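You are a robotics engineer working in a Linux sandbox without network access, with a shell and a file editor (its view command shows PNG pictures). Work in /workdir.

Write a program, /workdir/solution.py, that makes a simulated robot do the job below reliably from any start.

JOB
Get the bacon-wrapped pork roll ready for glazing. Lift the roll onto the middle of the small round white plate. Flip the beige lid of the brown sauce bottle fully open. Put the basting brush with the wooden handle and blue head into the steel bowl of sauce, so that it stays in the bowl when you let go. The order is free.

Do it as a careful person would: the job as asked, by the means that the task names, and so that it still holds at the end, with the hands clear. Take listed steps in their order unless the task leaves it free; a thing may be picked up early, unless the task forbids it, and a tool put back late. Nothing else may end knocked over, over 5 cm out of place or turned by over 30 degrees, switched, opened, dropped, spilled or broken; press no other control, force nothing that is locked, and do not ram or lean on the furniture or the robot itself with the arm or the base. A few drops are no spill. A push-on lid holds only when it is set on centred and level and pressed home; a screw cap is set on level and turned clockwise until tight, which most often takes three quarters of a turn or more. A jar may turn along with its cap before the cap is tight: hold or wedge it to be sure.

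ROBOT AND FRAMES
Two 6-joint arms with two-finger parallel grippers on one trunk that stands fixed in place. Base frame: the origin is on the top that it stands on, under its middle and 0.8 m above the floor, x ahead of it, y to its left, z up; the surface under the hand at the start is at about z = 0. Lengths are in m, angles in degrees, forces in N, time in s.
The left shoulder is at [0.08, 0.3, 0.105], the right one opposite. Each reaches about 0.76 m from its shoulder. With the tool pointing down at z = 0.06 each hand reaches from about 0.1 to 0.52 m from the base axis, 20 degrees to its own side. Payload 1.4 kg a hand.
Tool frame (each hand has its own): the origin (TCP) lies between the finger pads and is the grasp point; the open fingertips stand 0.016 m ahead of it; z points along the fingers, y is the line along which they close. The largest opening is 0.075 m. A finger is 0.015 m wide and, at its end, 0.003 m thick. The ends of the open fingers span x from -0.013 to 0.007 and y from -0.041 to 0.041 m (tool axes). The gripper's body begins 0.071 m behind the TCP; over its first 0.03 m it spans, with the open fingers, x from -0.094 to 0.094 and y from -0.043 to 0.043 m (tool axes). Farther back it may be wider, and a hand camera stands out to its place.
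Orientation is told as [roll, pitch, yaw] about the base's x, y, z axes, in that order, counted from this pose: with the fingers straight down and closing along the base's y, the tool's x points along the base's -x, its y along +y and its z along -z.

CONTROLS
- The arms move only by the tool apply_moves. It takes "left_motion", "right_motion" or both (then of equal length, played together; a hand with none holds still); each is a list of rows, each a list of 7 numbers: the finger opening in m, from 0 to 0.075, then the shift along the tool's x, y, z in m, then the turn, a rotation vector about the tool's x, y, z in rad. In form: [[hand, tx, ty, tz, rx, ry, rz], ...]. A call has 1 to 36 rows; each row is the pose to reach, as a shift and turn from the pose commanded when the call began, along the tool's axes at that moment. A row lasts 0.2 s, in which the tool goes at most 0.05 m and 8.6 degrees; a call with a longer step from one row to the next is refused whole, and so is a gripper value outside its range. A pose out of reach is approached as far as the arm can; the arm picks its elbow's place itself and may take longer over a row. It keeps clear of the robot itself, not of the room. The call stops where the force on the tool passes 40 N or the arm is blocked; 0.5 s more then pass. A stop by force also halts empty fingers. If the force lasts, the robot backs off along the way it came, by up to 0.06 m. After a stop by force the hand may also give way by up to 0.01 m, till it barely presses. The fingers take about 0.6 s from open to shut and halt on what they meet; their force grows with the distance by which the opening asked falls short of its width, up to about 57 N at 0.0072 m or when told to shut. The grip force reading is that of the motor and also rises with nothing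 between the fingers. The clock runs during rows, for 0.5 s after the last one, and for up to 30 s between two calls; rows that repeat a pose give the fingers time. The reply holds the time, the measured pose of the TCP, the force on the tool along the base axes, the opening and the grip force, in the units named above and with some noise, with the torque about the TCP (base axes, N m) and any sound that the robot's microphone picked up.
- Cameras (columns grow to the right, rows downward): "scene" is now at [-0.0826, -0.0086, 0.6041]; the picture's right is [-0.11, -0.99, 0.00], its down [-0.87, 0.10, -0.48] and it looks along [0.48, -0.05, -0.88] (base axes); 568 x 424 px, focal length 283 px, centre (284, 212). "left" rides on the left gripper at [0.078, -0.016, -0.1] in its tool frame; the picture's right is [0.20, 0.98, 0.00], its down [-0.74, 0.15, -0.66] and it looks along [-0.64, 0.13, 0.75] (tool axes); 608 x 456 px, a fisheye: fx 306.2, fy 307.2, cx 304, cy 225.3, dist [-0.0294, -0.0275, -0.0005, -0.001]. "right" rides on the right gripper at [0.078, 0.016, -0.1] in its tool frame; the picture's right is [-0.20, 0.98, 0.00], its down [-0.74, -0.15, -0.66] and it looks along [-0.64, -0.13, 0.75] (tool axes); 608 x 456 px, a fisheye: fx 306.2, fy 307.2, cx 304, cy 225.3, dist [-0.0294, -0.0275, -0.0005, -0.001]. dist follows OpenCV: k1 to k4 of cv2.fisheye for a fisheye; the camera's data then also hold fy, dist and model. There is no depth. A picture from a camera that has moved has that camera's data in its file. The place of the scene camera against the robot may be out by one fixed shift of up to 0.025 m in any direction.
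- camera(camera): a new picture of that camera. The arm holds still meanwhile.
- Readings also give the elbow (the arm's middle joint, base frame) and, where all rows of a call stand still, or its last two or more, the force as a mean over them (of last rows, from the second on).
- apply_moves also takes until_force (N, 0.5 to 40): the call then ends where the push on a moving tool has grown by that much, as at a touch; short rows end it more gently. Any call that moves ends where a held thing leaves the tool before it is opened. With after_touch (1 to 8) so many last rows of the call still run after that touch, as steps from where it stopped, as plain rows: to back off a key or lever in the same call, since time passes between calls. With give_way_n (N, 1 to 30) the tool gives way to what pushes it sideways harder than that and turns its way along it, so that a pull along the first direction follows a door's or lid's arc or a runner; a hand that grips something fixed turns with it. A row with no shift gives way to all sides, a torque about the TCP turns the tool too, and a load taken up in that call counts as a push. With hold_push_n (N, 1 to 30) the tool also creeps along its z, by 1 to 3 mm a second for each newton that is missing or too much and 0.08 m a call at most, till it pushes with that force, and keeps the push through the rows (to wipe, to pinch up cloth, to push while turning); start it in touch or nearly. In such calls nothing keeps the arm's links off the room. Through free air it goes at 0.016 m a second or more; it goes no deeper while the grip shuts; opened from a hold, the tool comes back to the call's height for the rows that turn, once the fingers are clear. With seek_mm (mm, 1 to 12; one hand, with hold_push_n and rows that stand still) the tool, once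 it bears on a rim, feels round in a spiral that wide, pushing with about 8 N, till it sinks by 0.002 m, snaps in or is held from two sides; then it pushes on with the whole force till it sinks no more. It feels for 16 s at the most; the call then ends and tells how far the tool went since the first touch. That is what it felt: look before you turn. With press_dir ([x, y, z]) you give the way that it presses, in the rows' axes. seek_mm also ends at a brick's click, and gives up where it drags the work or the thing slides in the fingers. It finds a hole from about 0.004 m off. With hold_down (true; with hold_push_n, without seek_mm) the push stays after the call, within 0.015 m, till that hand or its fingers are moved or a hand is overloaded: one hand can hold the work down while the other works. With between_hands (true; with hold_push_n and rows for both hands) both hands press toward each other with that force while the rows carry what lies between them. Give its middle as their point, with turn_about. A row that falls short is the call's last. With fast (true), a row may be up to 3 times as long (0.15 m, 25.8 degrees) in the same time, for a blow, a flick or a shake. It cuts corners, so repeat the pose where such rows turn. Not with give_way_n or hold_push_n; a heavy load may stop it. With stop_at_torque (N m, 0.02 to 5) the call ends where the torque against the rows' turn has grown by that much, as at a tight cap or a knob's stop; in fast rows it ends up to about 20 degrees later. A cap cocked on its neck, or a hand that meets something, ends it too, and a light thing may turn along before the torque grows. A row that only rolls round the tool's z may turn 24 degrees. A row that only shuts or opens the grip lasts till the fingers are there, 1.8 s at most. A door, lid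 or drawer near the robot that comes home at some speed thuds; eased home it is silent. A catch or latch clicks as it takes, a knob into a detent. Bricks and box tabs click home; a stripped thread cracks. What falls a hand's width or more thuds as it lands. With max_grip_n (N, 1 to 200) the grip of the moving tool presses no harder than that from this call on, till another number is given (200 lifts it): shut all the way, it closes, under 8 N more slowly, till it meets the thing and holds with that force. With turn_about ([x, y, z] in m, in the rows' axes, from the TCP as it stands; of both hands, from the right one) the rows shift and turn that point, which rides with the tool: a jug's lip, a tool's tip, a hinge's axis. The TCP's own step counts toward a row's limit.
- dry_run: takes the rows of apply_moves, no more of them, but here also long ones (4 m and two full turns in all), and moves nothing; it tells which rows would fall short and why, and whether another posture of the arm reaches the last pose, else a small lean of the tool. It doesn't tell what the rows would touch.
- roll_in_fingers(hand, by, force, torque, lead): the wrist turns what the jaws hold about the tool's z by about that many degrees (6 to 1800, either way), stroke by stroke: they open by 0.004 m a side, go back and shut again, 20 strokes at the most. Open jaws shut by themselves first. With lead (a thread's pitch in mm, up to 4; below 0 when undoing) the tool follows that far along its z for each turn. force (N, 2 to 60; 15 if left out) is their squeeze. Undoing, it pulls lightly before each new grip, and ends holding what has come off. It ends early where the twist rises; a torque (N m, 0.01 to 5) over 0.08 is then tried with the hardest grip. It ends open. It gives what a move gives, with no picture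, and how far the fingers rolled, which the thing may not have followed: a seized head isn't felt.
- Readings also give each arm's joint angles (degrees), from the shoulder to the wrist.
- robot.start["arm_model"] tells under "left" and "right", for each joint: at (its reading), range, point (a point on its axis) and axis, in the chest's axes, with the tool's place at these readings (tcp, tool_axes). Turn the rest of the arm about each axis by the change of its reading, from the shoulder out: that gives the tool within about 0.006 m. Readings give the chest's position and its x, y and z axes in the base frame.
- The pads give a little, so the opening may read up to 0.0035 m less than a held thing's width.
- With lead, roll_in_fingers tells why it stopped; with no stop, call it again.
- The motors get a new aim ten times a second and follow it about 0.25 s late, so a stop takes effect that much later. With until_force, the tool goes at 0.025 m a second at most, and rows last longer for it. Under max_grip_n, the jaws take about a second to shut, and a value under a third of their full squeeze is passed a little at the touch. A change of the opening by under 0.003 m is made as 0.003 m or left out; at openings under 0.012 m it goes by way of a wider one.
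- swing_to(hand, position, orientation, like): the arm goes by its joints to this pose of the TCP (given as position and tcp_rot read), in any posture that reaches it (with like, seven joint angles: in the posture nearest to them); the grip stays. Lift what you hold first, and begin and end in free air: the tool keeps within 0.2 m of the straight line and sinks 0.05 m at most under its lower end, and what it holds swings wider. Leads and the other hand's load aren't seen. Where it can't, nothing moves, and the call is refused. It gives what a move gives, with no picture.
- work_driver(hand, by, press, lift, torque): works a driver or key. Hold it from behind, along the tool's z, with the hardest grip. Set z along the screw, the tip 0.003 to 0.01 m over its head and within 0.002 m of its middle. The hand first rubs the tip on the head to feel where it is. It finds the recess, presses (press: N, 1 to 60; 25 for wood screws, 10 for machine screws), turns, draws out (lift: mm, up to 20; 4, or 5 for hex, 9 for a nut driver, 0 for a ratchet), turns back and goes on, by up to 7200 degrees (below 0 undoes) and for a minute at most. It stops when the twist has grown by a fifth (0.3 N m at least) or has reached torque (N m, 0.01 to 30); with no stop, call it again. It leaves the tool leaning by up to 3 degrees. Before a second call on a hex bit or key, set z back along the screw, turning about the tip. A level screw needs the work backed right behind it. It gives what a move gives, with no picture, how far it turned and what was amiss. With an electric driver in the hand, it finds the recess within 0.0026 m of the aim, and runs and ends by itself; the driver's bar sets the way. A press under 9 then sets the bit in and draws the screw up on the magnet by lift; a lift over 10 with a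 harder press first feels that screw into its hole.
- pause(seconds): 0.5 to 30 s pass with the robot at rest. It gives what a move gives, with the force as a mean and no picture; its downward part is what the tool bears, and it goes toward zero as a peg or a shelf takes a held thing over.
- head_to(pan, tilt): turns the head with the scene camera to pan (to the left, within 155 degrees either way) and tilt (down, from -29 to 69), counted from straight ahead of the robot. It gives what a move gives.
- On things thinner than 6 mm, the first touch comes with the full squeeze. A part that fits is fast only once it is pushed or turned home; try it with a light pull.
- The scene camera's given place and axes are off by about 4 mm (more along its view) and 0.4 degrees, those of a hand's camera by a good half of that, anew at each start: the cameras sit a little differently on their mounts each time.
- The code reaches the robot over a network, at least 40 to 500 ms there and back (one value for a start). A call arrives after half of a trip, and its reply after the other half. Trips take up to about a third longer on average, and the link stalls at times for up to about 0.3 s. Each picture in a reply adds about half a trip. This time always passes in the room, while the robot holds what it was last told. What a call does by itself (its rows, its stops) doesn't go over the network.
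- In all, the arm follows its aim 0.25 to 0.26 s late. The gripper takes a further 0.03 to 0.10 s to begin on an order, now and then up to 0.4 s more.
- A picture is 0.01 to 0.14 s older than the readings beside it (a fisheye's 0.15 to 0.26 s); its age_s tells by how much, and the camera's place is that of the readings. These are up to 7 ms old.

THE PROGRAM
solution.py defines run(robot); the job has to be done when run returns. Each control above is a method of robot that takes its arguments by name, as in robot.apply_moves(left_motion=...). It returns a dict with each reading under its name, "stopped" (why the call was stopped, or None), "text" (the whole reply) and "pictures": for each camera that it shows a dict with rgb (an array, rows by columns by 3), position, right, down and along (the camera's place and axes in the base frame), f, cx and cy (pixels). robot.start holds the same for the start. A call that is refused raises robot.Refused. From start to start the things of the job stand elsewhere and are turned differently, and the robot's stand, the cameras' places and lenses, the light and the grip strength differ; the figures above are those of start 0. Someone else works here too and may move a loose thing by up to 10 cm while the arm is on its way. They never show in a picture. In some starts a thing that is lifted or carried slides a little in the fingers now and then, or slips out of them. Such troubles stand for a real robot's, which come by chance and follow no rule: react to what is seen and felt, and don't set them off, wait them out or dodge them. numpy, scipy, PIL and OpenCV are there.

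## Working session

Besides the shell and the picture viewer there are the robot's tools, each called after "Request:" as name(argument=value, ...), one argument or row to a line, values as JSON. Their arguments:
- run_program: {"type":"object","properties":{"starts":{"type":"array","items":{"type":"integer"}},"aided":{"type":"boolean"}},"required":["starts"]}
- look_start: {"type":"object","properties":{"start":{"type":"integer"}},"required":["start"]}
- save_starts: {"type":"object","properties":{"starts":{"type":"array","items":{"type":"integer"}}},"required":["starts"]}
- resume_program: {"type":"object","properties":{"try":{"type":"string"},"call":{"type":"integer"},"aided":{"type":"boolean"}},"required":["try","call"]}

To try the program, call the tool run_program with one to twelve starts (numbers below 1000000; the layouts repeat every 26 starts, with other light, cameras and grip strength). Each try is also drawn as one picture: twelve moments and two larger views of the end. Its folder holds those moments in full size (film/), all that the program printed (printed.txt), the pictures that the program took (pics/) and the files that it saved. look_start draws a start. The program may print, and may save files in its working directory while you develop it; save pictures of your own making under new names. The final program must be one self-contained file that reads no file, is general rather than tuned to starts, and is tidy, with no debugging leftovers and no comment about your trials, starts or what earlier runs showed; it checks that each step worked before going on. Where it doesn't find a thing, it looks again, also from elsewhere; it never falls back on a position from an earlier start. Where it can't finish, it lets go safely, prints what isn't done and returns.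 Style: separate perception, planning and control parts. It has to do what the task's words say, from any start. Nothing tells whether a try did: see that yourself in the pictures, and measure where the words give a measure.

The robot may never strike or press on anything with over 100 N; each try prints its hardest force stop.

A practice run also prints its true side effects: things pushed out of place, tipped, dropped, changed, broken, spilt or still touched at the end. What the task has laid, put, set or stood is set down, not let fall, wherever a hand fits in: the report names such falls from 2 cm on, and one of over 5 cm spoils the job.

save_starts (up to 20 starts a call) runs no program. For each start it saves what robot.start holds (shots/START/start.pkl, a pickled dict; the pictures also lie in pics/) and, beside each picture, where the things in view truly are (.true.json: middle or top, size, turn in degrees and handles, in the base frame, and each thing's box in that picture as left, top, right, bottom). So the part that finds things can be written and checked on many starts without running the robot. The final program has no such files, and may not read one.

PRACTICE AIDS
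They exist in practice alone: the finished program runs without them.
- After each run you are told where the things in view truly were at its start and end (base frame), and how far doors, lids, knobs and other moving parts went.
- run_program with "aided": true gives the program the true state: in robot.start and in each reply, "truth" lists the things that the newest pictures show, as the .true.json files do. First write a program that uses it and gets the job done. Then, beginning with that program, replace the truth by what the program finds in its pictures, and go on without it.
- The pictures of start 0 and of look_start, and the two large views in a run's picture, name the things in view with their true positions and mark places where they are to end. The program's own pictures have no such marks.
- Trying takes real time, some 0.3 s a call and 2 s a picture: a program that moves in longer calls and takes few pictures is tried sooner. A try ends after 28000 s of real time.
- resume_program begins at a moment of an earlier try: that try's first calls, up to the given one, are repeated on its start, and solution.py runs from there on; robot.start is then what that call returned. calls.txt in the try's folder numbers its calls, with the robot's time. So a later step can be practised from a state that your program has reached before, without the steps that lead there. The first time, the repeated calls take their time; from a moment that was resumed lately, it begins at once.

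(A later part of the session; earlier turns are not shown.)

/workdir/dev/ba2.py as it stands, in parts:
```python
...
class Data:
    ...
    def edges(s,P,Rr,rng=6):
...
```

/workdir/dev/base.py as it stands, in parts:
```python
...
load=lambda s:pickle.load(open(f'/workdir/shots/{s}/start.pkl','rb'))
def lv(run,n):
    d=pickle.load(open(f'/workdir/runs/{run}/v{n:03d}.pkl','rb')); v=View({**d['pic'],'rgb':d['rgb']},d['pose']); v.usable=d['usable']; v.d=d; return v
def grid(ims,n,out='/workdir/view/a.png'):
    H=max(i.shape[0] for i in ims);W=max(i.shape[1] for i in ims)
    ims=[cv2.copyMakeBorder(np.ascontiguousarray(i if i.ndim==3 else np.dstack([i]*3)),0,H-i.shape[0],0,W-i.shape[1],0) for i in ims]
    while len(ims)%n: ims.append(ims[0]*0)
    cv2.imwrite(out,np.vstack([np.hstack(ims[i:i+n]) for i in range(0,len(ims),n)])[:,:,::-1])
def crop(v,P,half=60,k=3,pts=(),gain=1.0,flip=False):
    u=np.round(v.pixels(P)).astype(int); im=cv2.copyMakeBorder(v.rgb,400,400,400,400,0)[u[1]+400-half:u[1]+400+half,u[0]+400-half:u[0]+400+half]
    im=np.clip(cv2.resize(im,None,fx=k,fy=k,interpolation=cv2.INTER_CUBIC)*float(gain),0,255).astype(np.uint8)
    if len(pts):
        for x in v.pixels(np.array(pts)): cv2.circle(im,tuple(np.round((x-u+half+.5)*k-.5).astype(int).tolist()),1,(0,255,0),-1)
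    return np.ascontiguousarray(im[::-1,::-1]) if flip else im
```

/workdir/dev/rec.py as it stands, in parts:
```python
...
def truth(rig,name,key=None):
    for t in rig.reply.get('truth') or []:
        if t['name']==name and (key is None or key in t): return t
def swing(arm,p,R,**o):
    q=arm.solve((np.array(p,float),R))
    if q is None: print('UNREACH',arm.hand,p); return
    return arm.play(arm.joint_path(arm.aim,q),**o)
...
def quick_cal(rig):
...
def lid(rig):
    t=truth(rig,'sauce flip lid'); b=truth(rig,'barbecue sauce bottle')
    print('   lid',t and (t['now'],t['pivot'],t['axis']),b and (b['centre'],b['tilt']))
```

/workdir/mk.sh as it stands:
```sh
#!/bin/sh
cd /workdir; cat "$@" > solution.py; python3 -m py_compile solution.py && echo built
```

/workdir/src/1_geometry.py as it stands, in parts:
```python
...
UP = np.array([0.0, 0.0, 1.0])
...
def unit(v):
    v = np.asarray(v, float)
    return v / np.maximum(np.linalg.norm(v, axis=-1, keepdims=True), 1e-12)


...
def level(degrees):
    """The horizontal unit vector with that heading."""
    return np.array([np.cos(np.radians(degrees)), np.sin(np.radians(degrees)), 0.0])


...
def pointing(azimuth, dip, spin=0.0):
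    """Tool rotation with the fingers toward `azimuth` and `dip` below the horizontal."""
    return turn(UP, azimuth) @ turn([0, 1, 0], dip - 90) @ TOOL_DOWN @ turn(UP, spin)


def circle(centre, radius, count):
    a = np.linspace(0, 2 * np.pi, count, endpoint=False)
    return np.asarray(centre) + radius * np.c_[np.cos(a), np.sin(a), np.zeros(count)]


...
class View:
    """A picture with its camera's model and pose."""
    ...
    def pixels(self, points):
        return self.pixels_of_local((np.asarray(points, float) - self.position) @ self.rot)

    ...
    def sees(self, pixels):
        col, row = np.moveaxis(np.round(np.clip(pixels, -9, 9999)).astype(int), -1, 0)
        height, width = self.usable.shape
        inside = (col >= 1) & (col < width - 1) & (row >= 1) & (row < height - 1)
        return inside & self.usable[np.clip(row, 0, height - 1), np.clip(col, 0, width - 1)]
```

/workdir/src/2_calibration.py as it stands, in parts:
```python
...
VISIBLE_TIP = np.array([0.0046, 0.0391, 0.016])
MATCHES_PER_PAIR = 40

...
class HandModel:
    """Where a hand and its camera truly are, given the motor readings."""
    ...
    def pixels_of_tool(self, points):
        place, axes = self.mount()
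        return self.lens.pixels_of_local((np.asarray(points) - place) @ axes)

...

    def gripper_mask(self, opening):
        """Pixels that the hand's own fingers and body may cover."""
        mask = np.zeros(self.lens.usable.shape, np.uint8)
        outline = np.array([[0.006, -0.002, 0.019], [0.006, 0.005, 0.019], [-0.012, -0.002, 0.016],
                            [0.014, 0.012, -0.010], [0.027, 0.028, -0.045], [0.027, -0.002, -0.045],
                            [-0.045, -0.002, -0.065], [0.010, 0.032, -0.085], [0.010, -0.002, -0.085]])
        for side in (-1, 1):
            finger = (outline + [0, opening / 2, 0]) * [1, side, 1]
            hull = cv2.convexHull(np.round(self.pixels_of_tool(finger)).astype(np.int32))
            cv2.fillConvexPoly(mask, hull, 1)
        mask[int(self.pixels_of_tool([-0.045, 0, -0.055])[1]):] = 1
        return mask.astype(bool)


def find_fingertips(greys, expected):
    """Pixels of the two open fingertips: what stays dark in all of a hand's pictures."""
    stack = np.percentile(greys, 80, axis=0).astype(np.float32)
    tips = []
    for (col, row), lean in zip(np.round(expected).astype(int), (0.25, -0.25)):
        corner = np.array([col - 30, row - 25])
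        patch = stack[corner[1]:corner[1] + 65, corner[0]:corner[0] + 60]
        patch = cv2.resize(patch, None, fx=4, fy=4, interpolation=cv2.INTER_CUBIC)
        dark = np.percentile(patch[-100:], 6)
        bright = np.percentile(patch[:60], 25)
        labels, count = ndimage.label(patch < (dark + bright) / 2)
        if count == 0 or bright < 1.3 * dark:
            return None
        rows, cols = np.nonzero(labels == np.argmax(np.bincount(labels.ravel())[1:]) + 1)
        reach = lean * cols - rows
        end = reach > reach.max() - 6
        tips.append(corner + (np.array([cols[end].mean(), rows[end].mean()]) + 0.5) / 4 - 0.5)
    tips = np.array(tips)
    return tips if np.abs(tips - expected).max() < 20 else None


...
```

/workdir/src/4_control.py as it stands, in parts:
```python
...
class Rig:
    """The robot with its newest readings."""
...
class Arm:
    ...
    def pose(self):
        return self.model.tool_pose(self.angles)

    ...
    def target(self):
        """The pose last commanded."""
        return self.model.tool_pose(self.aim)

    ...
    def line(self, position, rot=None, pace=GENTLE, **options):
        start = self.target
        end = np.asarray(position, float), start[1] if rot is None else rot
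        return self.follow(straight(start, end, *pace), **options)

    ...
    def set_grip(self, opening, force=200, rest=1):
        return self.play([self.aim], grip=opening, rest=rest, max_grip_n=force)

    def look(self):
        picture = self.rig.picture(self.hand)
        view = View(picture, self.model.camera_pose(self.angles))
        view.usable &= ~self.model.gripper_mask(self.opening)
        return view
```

Request:
run_program(
  starts=[0],
  aided=true,
)

```text
start 0: the program ran to its end; ended at 23 s after 24 calls; force stops 0; side effects: sauce bottle is still touched; sauce bottle lid is still touched; picture: runs/006_start0/film.png
truly, at the start (base frame, m): bacon-wrapped pork roll middle [0.438, 0.284, 0.043]; side plate top [0.38, -0.02, 0.006], turned -90.0 degrees; sauce flip lid middle [0.239, 0.1, 0.191], turned to -0.0 degrees (shut 0.0, open 150.0); pastry brush middle [0.251, -0.171, 0.022], turned -92.0 degrees; steel sauce bowl middle [0.44, -0.185, 0.026], turned -90.0 degrees; clear zip bag middle [0.466, 0.287, 0.02], its own corners [[0.355, 0.435, 0.02], [0.329, 0.163, 0.02], [0.578, 0.139, 0.02], [0.604, 0.411, 0.02]], 100% lying open; pounded pork cutlet middle [0.376, -0.386, 0.007]; ham slice middle [0.487, -0.337, 0.003], its own corners [[0.437, -0.287, 0.003], [0.437, -0.387, 0.003], [0.537, -0.387, 0.003], [0.537, -0.287, 0.003]], 100% lying open; white prep tray middle [0.485, -0.39, 0.008], turned -90.0 degrees; tongs middle [0.268, -0.386, 0.015], turned -90.0 degrees; slab of sliced bacon middle [0.354, 0.474, 0.026]; shaker flap middle [0.539, 0.442, 0.167], turned to 62.0 degrees (shut 0.0, open 130.0); black sifter cap middle [0.542, 0.448, 0.145], turned -90.0 degrees; barbecue rub shaker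 middle [0.542, 0.448, 0.086], turned -90.0 degrees; Swiss cheese slice middle [0.487, -0.445, 0.003], its own corners [[0.442, -0.4, 0.003], [0.442, -0.49, 0.003], [0.532, -0.49, 0.003], [0.532, -0.4, 0.003]], 100% lying open; bamboo cutting board middle [0.59, 0.287, 0.01], turned -92.0 degrees
truly, at the end (base frame, m): bacon-wrapped pork roll middle [0.438, 0.284, 0.043]; side plate top [0.38, -0.02, 0.006], turned -90.0 degrees; sauce flip lid middle [0.25, 0.099, 0.193], turned to 0.6 degrees (shut 0.0, open 150.0); steel sauce bowl middle [0.44, -0.185, 0.026], turned -90.0 degrees; barbecue sauce bottle middle [0.235, 0.097, 0.096], turned -94.0 degrees; clear zip bag middle [0.466, 0.287, 0.02], its own corners [[0.355, 0.435, 0.02], [0.329, 0.163, 0.02], [0.578, 0.139, 0.02], [0.604, 0.411, 0.02]], 100% lying open; shaker flap middle [0.539, 0.442, 0.167], turned to 62.0 degrees (shut 0.0, open 130.0); side plate middle [0.38, -0.02, 0.01], turned -90.0 degrees; black sifter cap middle [0.542, 0.448, 0.145], turned -90.0 degrees; slab of sliced bacon middle [0.354, 0.474, 0.026]; bacon wrapper middle [0.346, 0.498, 0.018], its own corners [[0.187, 0.54, 0.023], [0.229, 0.368, 0.0], [0.525, 0.465, 0.02], [0.382, 0.596, 0.07]], 99% lying open; barbecue rub shaker middle [0.542, 0.448, 0.086], turned -90.0 degrees; bamboo cutting board middle [0.59, 0.287, 0.01], turned -92.0 degrees; pickle slice middle [0.696, 0.301, 0.045], turned -90.0 degrees; pickle slice middle [0.701, 0.339, 0.045], turned 80.0 degrees; pickle slice middle [0.699, 0.301, 0.037], turned 88.0 degrees
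truly, parts that move: sauce flip lid turns from 0 (shut) to 150 (open) degrees: -0 at the start, -0 to 0.6 on the way, 0.6 at the end; shaker flap turns from 0 (shut) to 130 (open) degrees: 62 at the start, 62 to 62 on the way, 62 at the end
l t1.8 aim [0.33 0.3  0.24] err [-1.1 -1.2 -1.2] F [ 2.2 -1.4  2.1] w 0.075 0.1 
r t3.6 aim [ 0.33 -0.3   0.24] err [-0.6 -0.4 -1.2] F [ 1.9 -0.2  2.6] w 0.075 0.1 
r t8.8 aim [0.1881 0.0355 0.2568] err [ 0.2 -0.3 -1.8] F [0.3 0.8 0.7] w 0.0 28.3 
r t10.7 aim [0.1948 0.0539 0.1926] err [-0.3 -0.   0.2] F [-0.8 -1.1  1.4] w 0.0 28.5 
r t12.2 aim [0.2082 0.0906 0.1843] err [-0.8 -0.3 -0.7] F [-1.3 -2.8  0. ] w 0.0 28.5 
   lid (-0.0, [0.272, 0.107, 0.187], [0.0, 1.0, -0.03]) ([0.246, 0.103, 0.095], 4)
r t13.5 aim [0.2082 0.0906 0.1873] err [-0.6  0.3 -1.8] F [-0.5  0.4 -2.4] w 0.0 27.9 
   lid (0.1, [0.271, 0.104, 0.187], [0.0, 1.0, -0.02]) ([0.245, 0.102, 0.095], 3)
r t14.7 aim [0.2082 0.0906 0.1903] err [-0.  -0.2 -4.8] F [-0.2  0.4 -3.7] w 0.0 28.5 
   lid (0.2, [0.271, 0.104, 0.187], [0.0, 1.0, -0.02]) ([0.245, 0.102, 0.095], 3)
r t16.0 aim [0.2082 0.0906 0.1933] err [-0.7 -1.3 -7.3] F [-0.3  0.4 -4.8] w 0.0 28.4 
   lid (0.3, [0.271, 0.102, 0.187], [0.01, 1.0, -0.01]) ([0.245, 0.102, 0.095], 3)
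r t17.3 aim [0.2082 0.0905 0.1963] err [ -0.2  -1.5 -10. ] F [-1.2  1.3 -4.1] w 0.0 28.6 
   lid (0.4, [0.271, 0.102, 0.187], [0.01, 1.0, -0.01]) ([0.245, 0.101, 0.095], 3)
r t18.6 aim [0.2082 0.0905 0.1994] err [ -0.7  -2.2 -12.8] F [ 0.1  0.1 -5.7] w 0.0 28.2 
   lid (0.5, [0.271, 0.101, 0.187], [0.01, 1.0, -0.01]) ([0.245, 0.101, 0.095], 3)
r t19.9 aim [0.2082 0.0905 0.2024] err [ -0.8  -2.1 -15.1] F [ 0.8  0.1 -5.6] w 0.0 28.5 
   lid (0.5, [0.271, 0.101, 0.187], [0.02, 1.0, -0.01]) ([0.244, 0.101, 0.095], 4)
r t21.2 aim [0.2082 0.0905 0.2054] err [ -0.2  -2.5 -16.9] F [-0.1  0.7 -6.1] w 0.0 28.3 
   lid (0.5, [0.271, 0.1, 0.187], [0.03, 1.0, -0.02]) ([0.242, 0.099, 0.095], 5)
r t22.5 aim [0.2082 0.0904 0.2084] err [ -0.6  -3.3 -17.6] F [-0.7  0.8 -6.4] w 0.0 28.3 
   lid (0.6, [0.271, 0.097, 0.186], [0.07, 1.0, -0.03]) ([0.235, 0.097, 0.096], 9)
```

```bash
cd /workdir; python3 - <<'E'
exec(open('/workdir/dev/base.py').read())
ims=[]
for n in (1,2,3,6):
    v=lv('006_start0',n); p,R=v.d['tool']
    pts=np.vstack([circle([.24,.1,.195],.021,30),circle([.24,.1,.167],.021,30),[p+R@[.0046,0,.016],p]])
    ims.append(np.rot90(crop(v,[.235,.1,.18],110,2.2,pts,1.4),1))
    print(v.position,p)
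grid(ims,4)
E
```

```text
[ 0.2285 -0.0851  0.2591] [0.1883 0.0351 0.255 ]
[ 0.2342 -0.0665  0.1964] [0.1945 0.0539 0.1928]
[ 0.2481 -0.0297  0.1871] [0.2074 0.0903 0.1836]
[ 0.2485 -0.0306  0.1918] [0.2075 0.0893 0.186 ]
```

View /workdir/view/a.png

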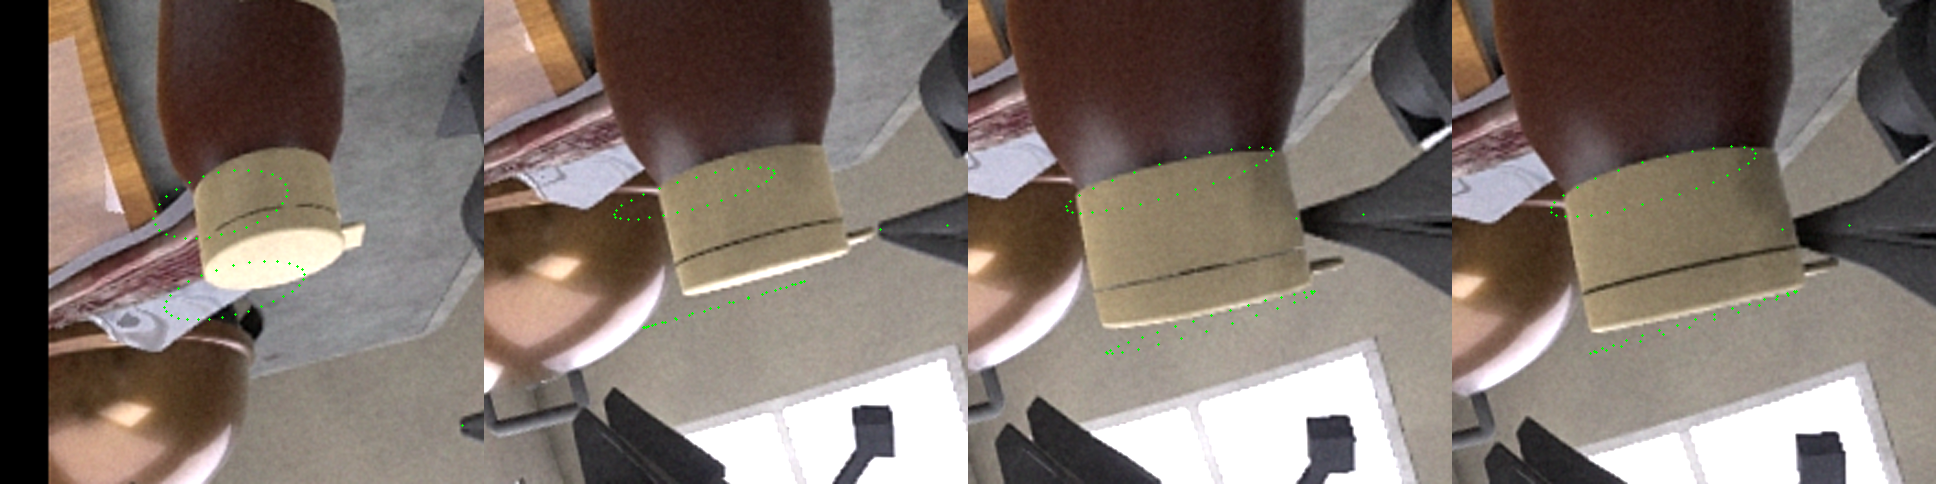

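```bash
cd /workdir; python3 - <<'E'
exec(open('/workdir/dev/base.py').read())
ims=[]
for s in range(26):
    st=load(s); v=View(st['pictures']['scene']); dy=[0,-.1,-.05][s%3]
    X,Y=np.meshgrid(np.arange(.56,.14,-.003),np.arange(.42,-.36,-.003)+dy,indexing='ij'); u=v.pixels(np.dstack([X,Y,0*X+.02])).astype(np.float32)
    im=cv2.remap(v.rgb,u[...,0],u[...,1],cv2.INTER_LINEAR); cv2.putText(im,str(s),(5,135),0,.5,(0,255,0),1); ims.append(im)
grid(ims[:24],6)
ims=[cv2.resize(load(s)['pictures']['left' if s%2 else 'right']['rgb'],(260,195),interpolation=cv2.INTER_AREA) for s in range(6,24)]
a=cv2.imread('view/a.png'); grid(ims,6); b=cv2.imread('view/a.png'); w=min(a.shape[1],b.shape[1]); cv2.imwrite('view/a.png',np.vstack([a[:,:w],b[:,:w]]))
E
```

```text
(no output)
```

View /workdir/view/a.png

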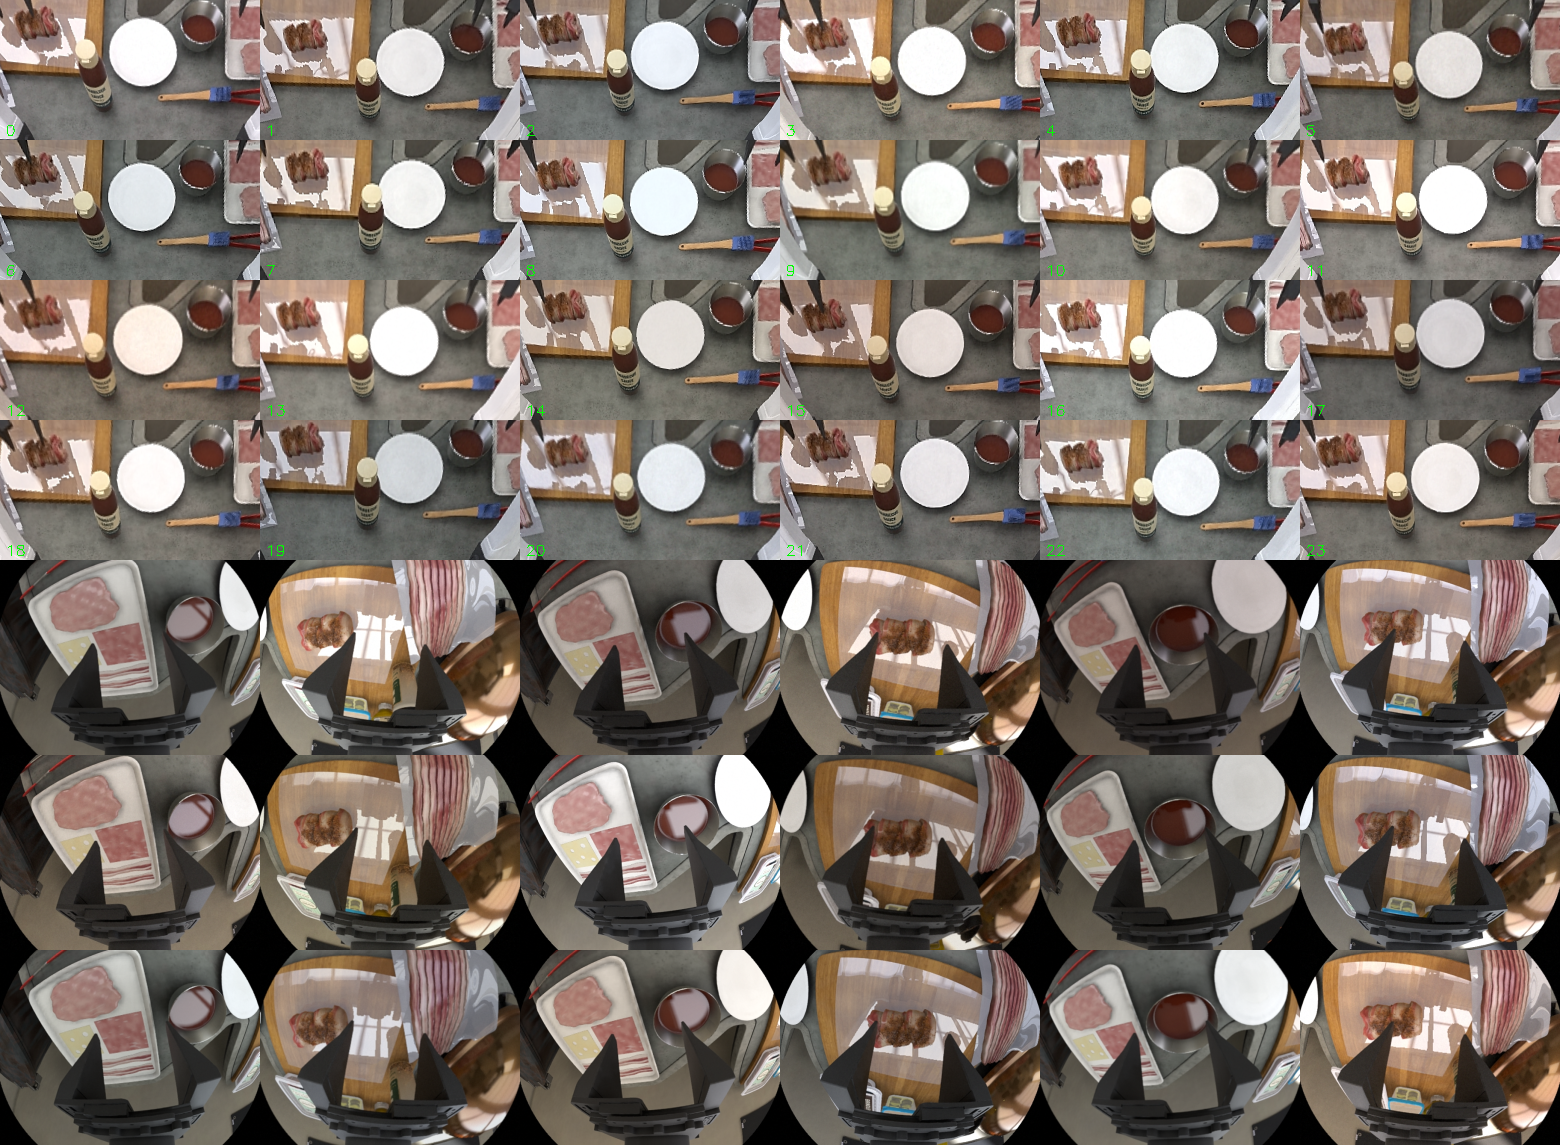

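```bash
cd /workdir; cat > src/3_perception.py <<'E'

# ---------------------------------------------------------------------------
# Perception
# ---------------------------------------------------------------------------

CAP_RADIUS, CAP_HEIGHT, LID_TOP = 0.021, 0.028, 0.195


def tones(view):
    """Per pixel: log brightness against the table, log red/green and log green/blue."""
    if not hasattr(view, "tones"):
        smooth = cv2.GaussianBlur(view.rgb.astype(np.float32), (0, 0), 0.8)
        r, g, b = np.moveaxis(np.log((smooth + 3) / getattr(view, "grey", np.full(3, 100.0))), -1, 0)
        view.tones = np.dstack([(r + g + b) / 3, r - g, g - b]).astype(np.float32)
    return view.tones


def likeness(view, colour):
    """0 to 1 per pixel: how well it fits a colour given as (low, high) for each tone."""
    low, high = np.array(colour, np.float32).T
    outside = np.maximum(np.maximum(low - tones(view), tones(view) - high), 0)
    return np.exp(-0.5 * ((outside / np.float32([0.15, 0.035, 0.05])) ** 2).sum(-1))


BEIGE = [(-0.3, 1.3), (0.03, 0.16), (0.25, 0.46)]


def sample(image, pixels):
    flat = np.asarray(pixels, np.float32).reshape(-1, pixels.shape[-2], 2)
    values = cv2.remap(image, flat[..., 0], flat[..., 1], cv2.INTER_LINEAR, borderMode=cv2.BORDER_REPLICATE)
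    return values.reshape(pixels.shape[:-1] + image.shape[2:])


def edge_offsets(view, inside, pixels, normals, reach):
    """Along each outward normal: where the colour changes as `inside` ends, and whether it does."""
    steps = np.arange(-reach - 2.5, reach + 2.6, 0.5)
    where = pixels[:, None] + normals[:, None] * steps[:, None]
    colours = sample(view.rgb.astype(np.float32), where)
    like = sample(inside, where)
    change = np.linalg.norm(colours[:, 6:-4] - colours[:, 4:-6], axis=-1)
    score = np.sqrt(change) * like[:, :-10] * (1 - 0.8 * like[:, 10:])
    score[:, 1:-1] *= (change[:, 1:-1] >= change[:, :-2]) & (change[:, 1:-1] >= change[:, 2:])
    best = score[:, 1:-1].argmax(1) + 1
    index = np.arange(len(best))
    before, peak, after = (change[index, best + k] for k in (-1, 0, 1))
    fine = 0.5 * (before - after) / np.minimum(before - 2 * peak + after, -1e-6)
    offsets = steps[best + 5] + 0.5 * np.clip(fine, -1, 1)
    return offsets, (score[index, best] > 0.9) & view.sees(where).all(1)


def fit_outline(view, inside, outline, guess, spread, reaches=(7, 4, 2.5, 2.5)):
    """Shifts a body till its outline lies on the picture's edges.

    `outline(place)` gives a closed loop of points on the silhouette. Returns the place, the
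    share of the visible loop that found an edge there, and the share that is visible.
    """
    guess = np.asarray(guess, float)
    place, support, visible = guess, 0.0, 0.0
    for reach in reaches:
        loop = outline(place) - place
        pixels = view.pixels(loop + place)
        along = unit(np.roll(pixels, -1, 0) - np.roll(pixels, 1, 0))
        normals = np.c_[along[:, 1], -along[:, 0]]
        normals *= np.sign(((pixels - pixels.mean(0)) * normals).sum())
        offsets, good = edge_offsets(view, inside, pixels, normals, reach)
        visible = view.sees(pixels).mean()
        if good.sum() < 10:
            return place, 0.0, visible
        hits = (pixels + normals * offsets[:, None])[good]

        def misses(shift):
            return ((view.pixels(loop[good] + guess + shift * spread) - hits) * normals[good]).sum(1)

        def residuals(shift):
            off = misses(shift) / (0.25 * reach)
            return np.r_[np.sign(off) * np.sqrt(np.log1p(off ** 2)), shift]

        shift = least_squares(residuals, (place - guess) / spread, max_nfev=20).x
        place = guess + shift * spread
        support = (np.abs(misses(shift)) < 1.2).mean() * good.mean() / max(visible, 1e-6)
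    return place, support, visible


def cylinder_outline(view, top, radius, height, count=72):
    """Silhouette of an upright cylinder, given the middle of its top."""
    rings = np.vstack([circle(top, radius, 90), circle(top - height * UP, radius, 90)])
    hull = rings[cv2.convexHull(view.pixels(rings).astype(np.float32), returnPoints=False).ravel()]
    hull = np.vstack([hull, hull[:1]])
    length = np.r_[0, np.cumsum(np.linalg.norm(np.diff(view.pixels(hull), axis=0), axis=1))]
    marks = np.linspace(0, length[-1], count, endpoint=False)
    return np.column_stack([np.interp(marks, length, axis) for axis in hull.T])


def fit_cap(view, guess, span=0.02):
    inside = likeness(view, BEIGE)
    loop = cylinder_outline(view, guess, CAP_RADIUS, CAP_HEIGHT, 32) - guess
    middle = np.array([0, 0, -CAP_HEIGHT / 2])
    steps = np.arange(-span, span + 1e-6, 0.002)
    places = guess + np.stack(np.meshgrid(steps, steps, steps[::2]), -1).reshape(-1, 1, 3)
    ring = lambda k: sample(inside, view.pixels(places + middle + (loop - middle) * k)).mean(1)
    best = places[np.argmax(ring(0.85) + 0.5 * ring(0.4) - ring(1.18)), 0]
    return fit_outline(view, inside, lambda p: cylinder_outline(view, p, CAP_RADIUS, CAP_HEIGHT),
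                       best, np.full(3, 0.01))

E
python3 - <<'E'
exec(open('/workdir/dev/base.py').read())
ims=[]
for run,n in (('006_start0',1),('006_start0',2),('006_start0',3),('005_start0',3),('005_start0',4),('005_start0',7)):
    v=lv(run,n); t=time.time(); p,s,vis=fit_cap(v,np.array([.24,.1,.195])); print(n,p,s,vis,time.time()-t)
    ims.append(crop(v,p-[0,0,.014],70,2.3,cylinder_outline(v,p,CAP_RADIUS,CAP_HEIGHT),1.3))
grid(ims,6)
E
```

```text
1 [0.2268 0.0994 0.1915] 0.5833333333333334 1.0 0.12107396125793457
2 [0.2296 0.1199 0.1879] 0.7916666666666666 1.0 0.09850001335144043
3 [0.2402 0.1178 0.1918] 0.5138888888888888 1.0 0.09267020225524902
3 [0.23  0.12  0.175] 0.0 0.0 0.09226775169372559
4 [0.2472 0.0875 0.197 ] 0.9166666666666667 1.0 0.08498930931091309
7 [0.2434 0.0889 0.1852] 0.888888888888889 0.625 0.0782766342163086
```

View /workdir/view/a.png

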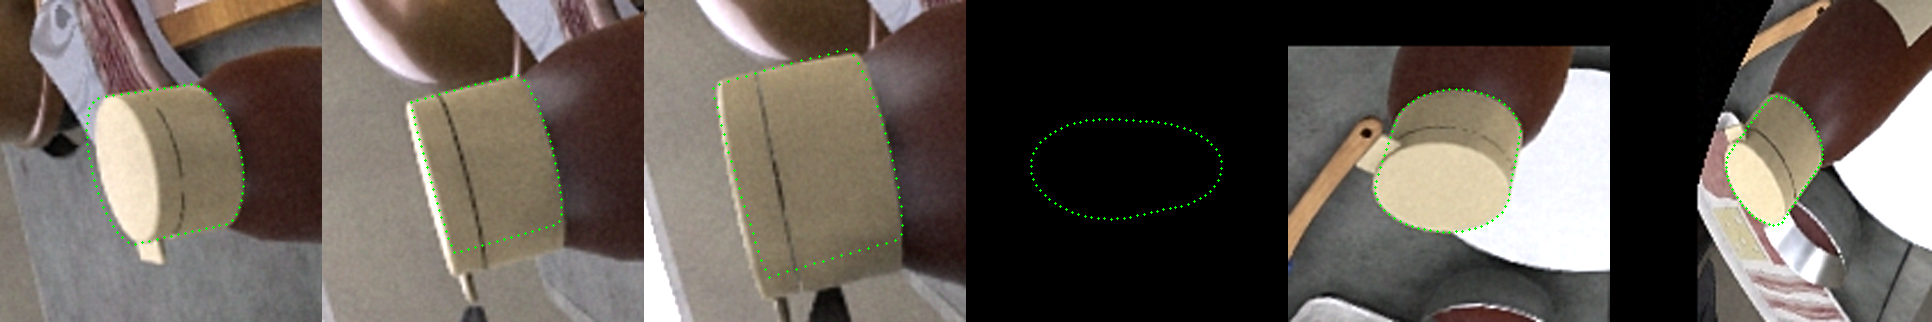

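```bash
cd /workdir; python3 - <<'E'
exec(open('/workdir/dev/base.py').read())
np.set_printoptions(precision=2)
v=lv('006_start0',2); p=np.array([0.2296,0.1199,0.1879]); u=v.pixels(p-[0,0,.014]); print(u)
T=tones(v); u=u.astype(int)
for d in range(-40,56,5): print(d,v.rgb[u[1]+d,u[0]+4],T[u[1]+d,u[0]+4],v.usable[u[1]+d,u[0]+4],end=' | ' if d%10 else '\n')
print()
for d in range(-34,-20,1): print(d,v.rgb[u[1],u[0]+d],T[u[1],u[0]+d],end=' | ' if d%2 else '\n')
for n in (1,2):
    v=lv('006_start0',n); X,Y=np.meshgrid(np.arange(.1,.34,.005),np.arange(-.2,.3,.005)); u=v.pixels(np.dstack([X,Y,0*X])); ok=v.sees(u); print(np.median(sample(v.rgb,u)[ok],0))
E
```

```text
[303.14 124.43]
-40 [47 35 22] [-0.97  0.29  0.37] True
-35 [101  87  69] [-0.11  0.14  0.22] True | -30 [122 111  88] [0.07 0.1  0.23] True
-25 [114 101  79] [-0.01  0.12  0.23] True | -20 [105  93  71] [-0.07  0.12  0.24] True
-15 [107  95  74] [-0.06  0.11  0.24] True | -10 [106  93  75] [-0.06  0.11  0.23] True
-5 [101  91  73] [-0.1   0.11  0.21] True | 0 [98 89 72] [-0.12  0.09  0.22] True
5 [99 93 74] [-0.1   0.09  0.22] True | 10 [102  90  71] [-0.11  0.12  0.22] True
15 [98 88 73] [-0.11  0.1   0.19] True | 20 [101  95  74] [-0.1   0.08  0.23] True
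25 [100  89  73] [-0.11  0.11  0.2 ] True | 30 [105  93  74] [-0.09  0.11  0.22] True
35 [98 89 68] [-0.12  0.1   0.23] True | 40 [107  95  78] [-0.08  0.12  0.2 ] True
45 [118 106  90] [0.06 0.09 0.15] True | 50 [109 103  95] [0.05 0.05 0.07] True
55 [106  98  92] [0.03 0.06 0.07] True | 
-34 [111 103  97] [0.05 0.07 0.07]
-33 [112 105  95] [0.06 0.06 0.08] | -32 [107 102  93] [0.05 0.06 0.08]
-31 [108 100  94] [0.05 0.07 0.07] | -30 [110 102  94] [0.14 0.06 0.07]
-29 [154 147 137] [0.38 0.05 0.07] | -28 [196 187 177] [0.6  0.05 0.06]
-27 [225 214 203] [0.71 0.05 0.06] | -26 [208 197 184] [0.65 0.06 0.08]
-25 [164 153 136] [0.45 0.07 0.12] | -24 [131 119  99] [0.21 0.09 0.16]
-23 [108  95  79] [0.01 0.11 0.19] | -22 [104  93  76] [-0.06  0.11  0.2 ]
-21 [105  94  75] [-0.06  0.12  0.2 ] | [77. 77. 73.]
[78. 78. 72.]
```

```bash
cd /workdir; python3 - <<'E'
s=open('src/3_perception.py').read()
a=s.index('def fit_outline')
s=s[:a]+'''def fit_outline(view, inside, outline, guess, spread, reaches=(7, 4, 2.5, 2.5)):
    """Adjusts a body till its outline lies on the picture's edges.

    `outline(x)` gives closed loops of points for the body's parameters `x`. Returns `x`, the
    share of the visible outline that found an edge there, and the share that is visible.
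    """
    guess = np.asarray(guess, float)
    shift, support, visible = np.zeros(len(guess)), 0.0, 0.0
    for reach in reaches:
        loops = [view.pixels(loop) for loop in outline(guess + shift * spread)]
        pixels, normals = np.vstack(loops), np.vstack([outward(loop) for loop in loops])
        offsets, good = edge_offsets(view, inside, pixels, normals, reach)
        visible = view.sees(pixels).mean()
        if good.sum() < 10:
            return guess, 0.0, visible
        hits = pixels + normals * offsets[:, None]

        def misses(trial):
            points = np.vstack(outline(guess + trial * spread))
            return ((view.pixels(points) - hits) * normals).sum(1)[good]

        def residuals(trial):
            return np.r_[damped(misses(trial), 0.25 * reach), trial]

        shift = least_squares(residuals, shift, max_nfev=15).x
        support = (np.abs(misses(shift)) < 1.2).mean() * good.mean() / visible
    return guess + shift * spread, support, visible


def outward(loop):
    along = unit(np.roll(loop, -1, 0) - np.roll(loop, 1, 0))
    normals = np.c_[along[:, 1], -along[:, 0]]
    return normals * np.sign(((loop - loop.mean(0)) * normals).sum())


def damped(misses, softness):
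    """Residuals whose squares grow only slowly beyond `softness`, so that outliers weigh little."""
    return np.sign(misses) * np.sqrt(np.log1p((misses / softness) ** 2))


def wall_outline(view, top, radius, height):
    """The border of the visible wall of an upright cylinder, given the middle of its top."""
    toward = view.position - top
    half = np.arccos(min(1.0, radius / max(np.hypot(*toward[:2]), 1e-6)))
    a = np.arctan2(toward[1], toward[0]) + np.arcsin(np.linspace(-1, 1, 22)[1:-1]) * half / (np.pi / 2)
    ends = np.arctan2(toward[1], toward[0]) + np.array([-half, half])
    drops = np.linspace(0, height, 18)[1:-1]
    a = np.r_[a, np.full(16, ends[1]), a[::-1], np.full(16, ends[0])]
    z = np.r_[np.zeros(20), drops, np.full(20, height), drops[::-1]]
    return top + np.c_[radius * np.cos(a), radius * np.sin(a), -z]


def cap_outline(view, top, radius=CAP_RADIUS, height=CAP_HEIGHT):
    loops = [wall_outline(view, top, radius, height)]
    return loops


def fit_cap(view, guess, span=0.02):
    inside = likeness(view, BEIGE)
    loop = wall_outline(view, guess, CAP_RADIUS, CAP_HEIGHT)[::2] - guess
    middle = loop.mean(0)
    steps = np.arange(-span, span + 1e-6, 0.002)
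    places = guess + np.stack(np.meshgrid(steps, steps, steps[::2]), -1).reshape(-1, 1, 3)
    ring = lambda k: sample(inside, view.pixels(places + middle + (loop - middle) * k)).mean(1)
    best = places[np.argmax(ring(0.85) + 0.5 * ring(0.4) - ring(1.18)), 0]
    return fit_outline(view, inside, lambda p: cap_outline(view, p), best, np.full(3, 0.01))

'''
s=s.replace('BEIGE = [(-0.3, 1.3), (0.03, 0.16), (0.25, 0.46)]','BEIGE = [(-0.1, 1.3), (0.04, 0.15), (0.14, 0.32)]').replace('np.full(3, 100.0)','np.array([80.,80,76])').replace('[0.15, 0.035, 0.05]','[0.15, 0.035, 0.04]')
open('src/3_perception.py','w').write(s)
E
python3 - <<'E'
exec(open('/workdir/dev/base.py').read())
ims=[]
for run,n in (('006_start0',1),('006_start0',2),('006_start0',3),('005_start0',4),('005_start0',7)):
    v=lv(run,n); v.usable[:]=True; p,s,vis=fit_cap(v,np.array([.24,.1,.195])); 
    x,s2,_=fit_outline(v,likeness(v,BEIGE),lambda x:cap_outline(v,x[:3],CAP_RADIUS,x[3]),np.r_[p,CAP_HEIGHT],np.full(4,.01)); print(n,p,round(s,2),x,s2)
    ims.append(crop(v,p-[0,0,.014],70,2.3,np.vstack(cap_outline(v,x[:3],CAP_RADIUS,x[3])),1.3))
grid(ims,5)
E
```

```text
1 [0.2269 0.0996 0.1888] 0.75 [0.2269 0.0989 0.189  0.0253] 0.9444444444444444
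2 [0.2289 0.1112 0.1899] 0.72 [0.2276 0.0965 0.1905 0.0253] 0.9305555555555556
3 [0.2388 0.108  0.1926] 0.47 [0.2386 0.0997 0.192  0.0244] 0.638888888888889
4 [0.2451 0.0922 0.203 ] 0.64 [0.2451 0.0921 0.1987 0.0238] 0.8888888888888888
7 [0.2407 0.0941 0.1878] 0.74 [0.2363 0.1036 0.1909 0.0246] 0.9583333333333334
```

View /workdir/view/a.png

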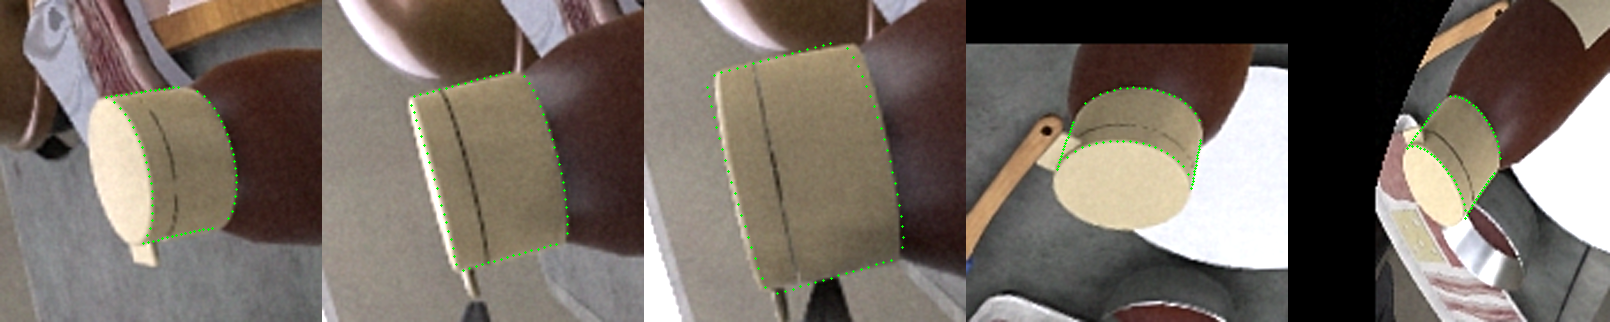

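```bash
cd /workdir; sed -i 's/^CAP_RADIUS, CAP_HEIGHT, LID_TOP = .*/CAP_RADIUS, CAP_HEIGHT, LID_TOP = 0.021, 0.025, 0.194/' src/3_perception.py
python3 - <<'E'
s=open('/workdir/src/2_calibration.py').read()
a=s.index('    def gripper_mask'); b=s.index('def find_fingertips')
s=s[:a]+'''    def gripper_mask(self, opening):
        """Pixels that the hand's own fingers and body cover."""
        mask = np.zeros(self.lens.usable.shape, np.uint8)
        for side in (-1, 1):
            rings = [np.array([[x, side * (y + opening / 2), z] for x in (back, front)
                               for y in (-0.0008, thick + 0.0008)])
                     for z, back, front, thick in FINGER_SECTIONS]
            for pair in zip(rings, rings[1:]):
                corners = np.round(self.pixels_of_tool(np.vstack(pair))).astype(np.int32)
                cv2.fillConvexPoly(mask, cv2.convexHull(corners), 1)
        mask[int(self.pixels_of_tool([-0.04, 0, -0.035])[1]):] = 1
        return mask.astype(bool)


'''+s[b:]
s=s.replace("MATCHES_PER_PAIR = 40","""# A finger in the tool frame: z, least x, greatest x, thickness.
FINGER_SECTIONS = [(0.017, -0.003, 0.0055, 0.003), (0.0, -0.013, 0.0075, 0.007),
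                   (-0.048, -0.045, 0.0125, 0.026), (-0.07, -0.05, 0.002, 0.026)]
MATCHES_PER_PAIR = 40""")
open('/workdir/src/2_calibration.py','w').write(s)
E
cat > dev/e5.py <<'E'
def capfit(arm,g,span=.02):
    p,s,vis=fit_cap(arm.look(),g,span); print('   cap',p,round(s,2),round(vis,2)); return p
def run(robot):
    B=np.array(truth(type('x',(),{'reply':robot.start}),'sauce flip lid')['centre'])*[1,1,0]+[.001,0,LID_TOP]
    rig=Rig(robot); quick_cal(rig); L,R=rig.arms['left'],rig.arms['right']
    rot=pointing(-60,28)
    swing(L,B+[0,0,.02]+level(-60)*-.07,pointing(-55,40),rest=1); c=capfit(L,B)
    G=lambda c:c-[0,0,.075]+rot[:,2]*.003
    L.line(G(c)-rot[:,2]*.055,rot,rest=1); c=capfit(L,c,.006)
    L.line(G(c),rest=1); L.look(); lid(rig)
    L.set_grip(0,30,3); L.look(); lid(rig)
    L.shift([0,0,-.015],rest=2); L.look(); lid(rig)
    rot=max((pointing(70,12,sp) for sp in (90,-90)),key=lambda r:r[0,0])
    P=lambda c:c+[-.0265,.004,-.014]-rot@[.001,0,.016]
    swing(R,P(B)-rot[:,2]*.06+[0,0,.04],rot,grip=0.0,rest=1,max_grip_n=15); c=capfit(R,B)
    R.line(P(c)-rot[:,2]*.035,rest=1); c=capfit(R,c,.006)
    R.line(P(c),rest=1); capfit(R,c,.004); lid(rig)
    for k in range(14):
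        R.shift([0,0,.005],rest=2); R.look(); lid(rig); print('     L',((L.pose[0]-L.target[0])*1000).round(1),L.force)
        if truth(rig,'sauce flip lid')['now']>10: break
E
./mk.sh src/[1234]_*.py dev/rec.py dev/e5.py; python3 - <<'E'
exec(open('/workdir/dev/base.py').read())
ims=[]
for run,n,g in (('005_start0',2,.075),('005_start0',9,.075),('005_start0',19,0)):
    v=lv(run,n); M=HandModel(load(0),v.d['hand']); M.errors=pickle.load(open('runs/005_start0/cal.pk','rb'))[M.hand]; m=M.gripper_mask(g).astype(np.uint8)
    im=np.clip(v.rgb*1.6,0,255).astype(np.uint8); cv2.drawContours(im,cv2.findContours(m,0,1)[0],-1,(0,255,0),1); ims.append(im[140:400,60:550])
grid(ims,3)
E
```

```text
built
```

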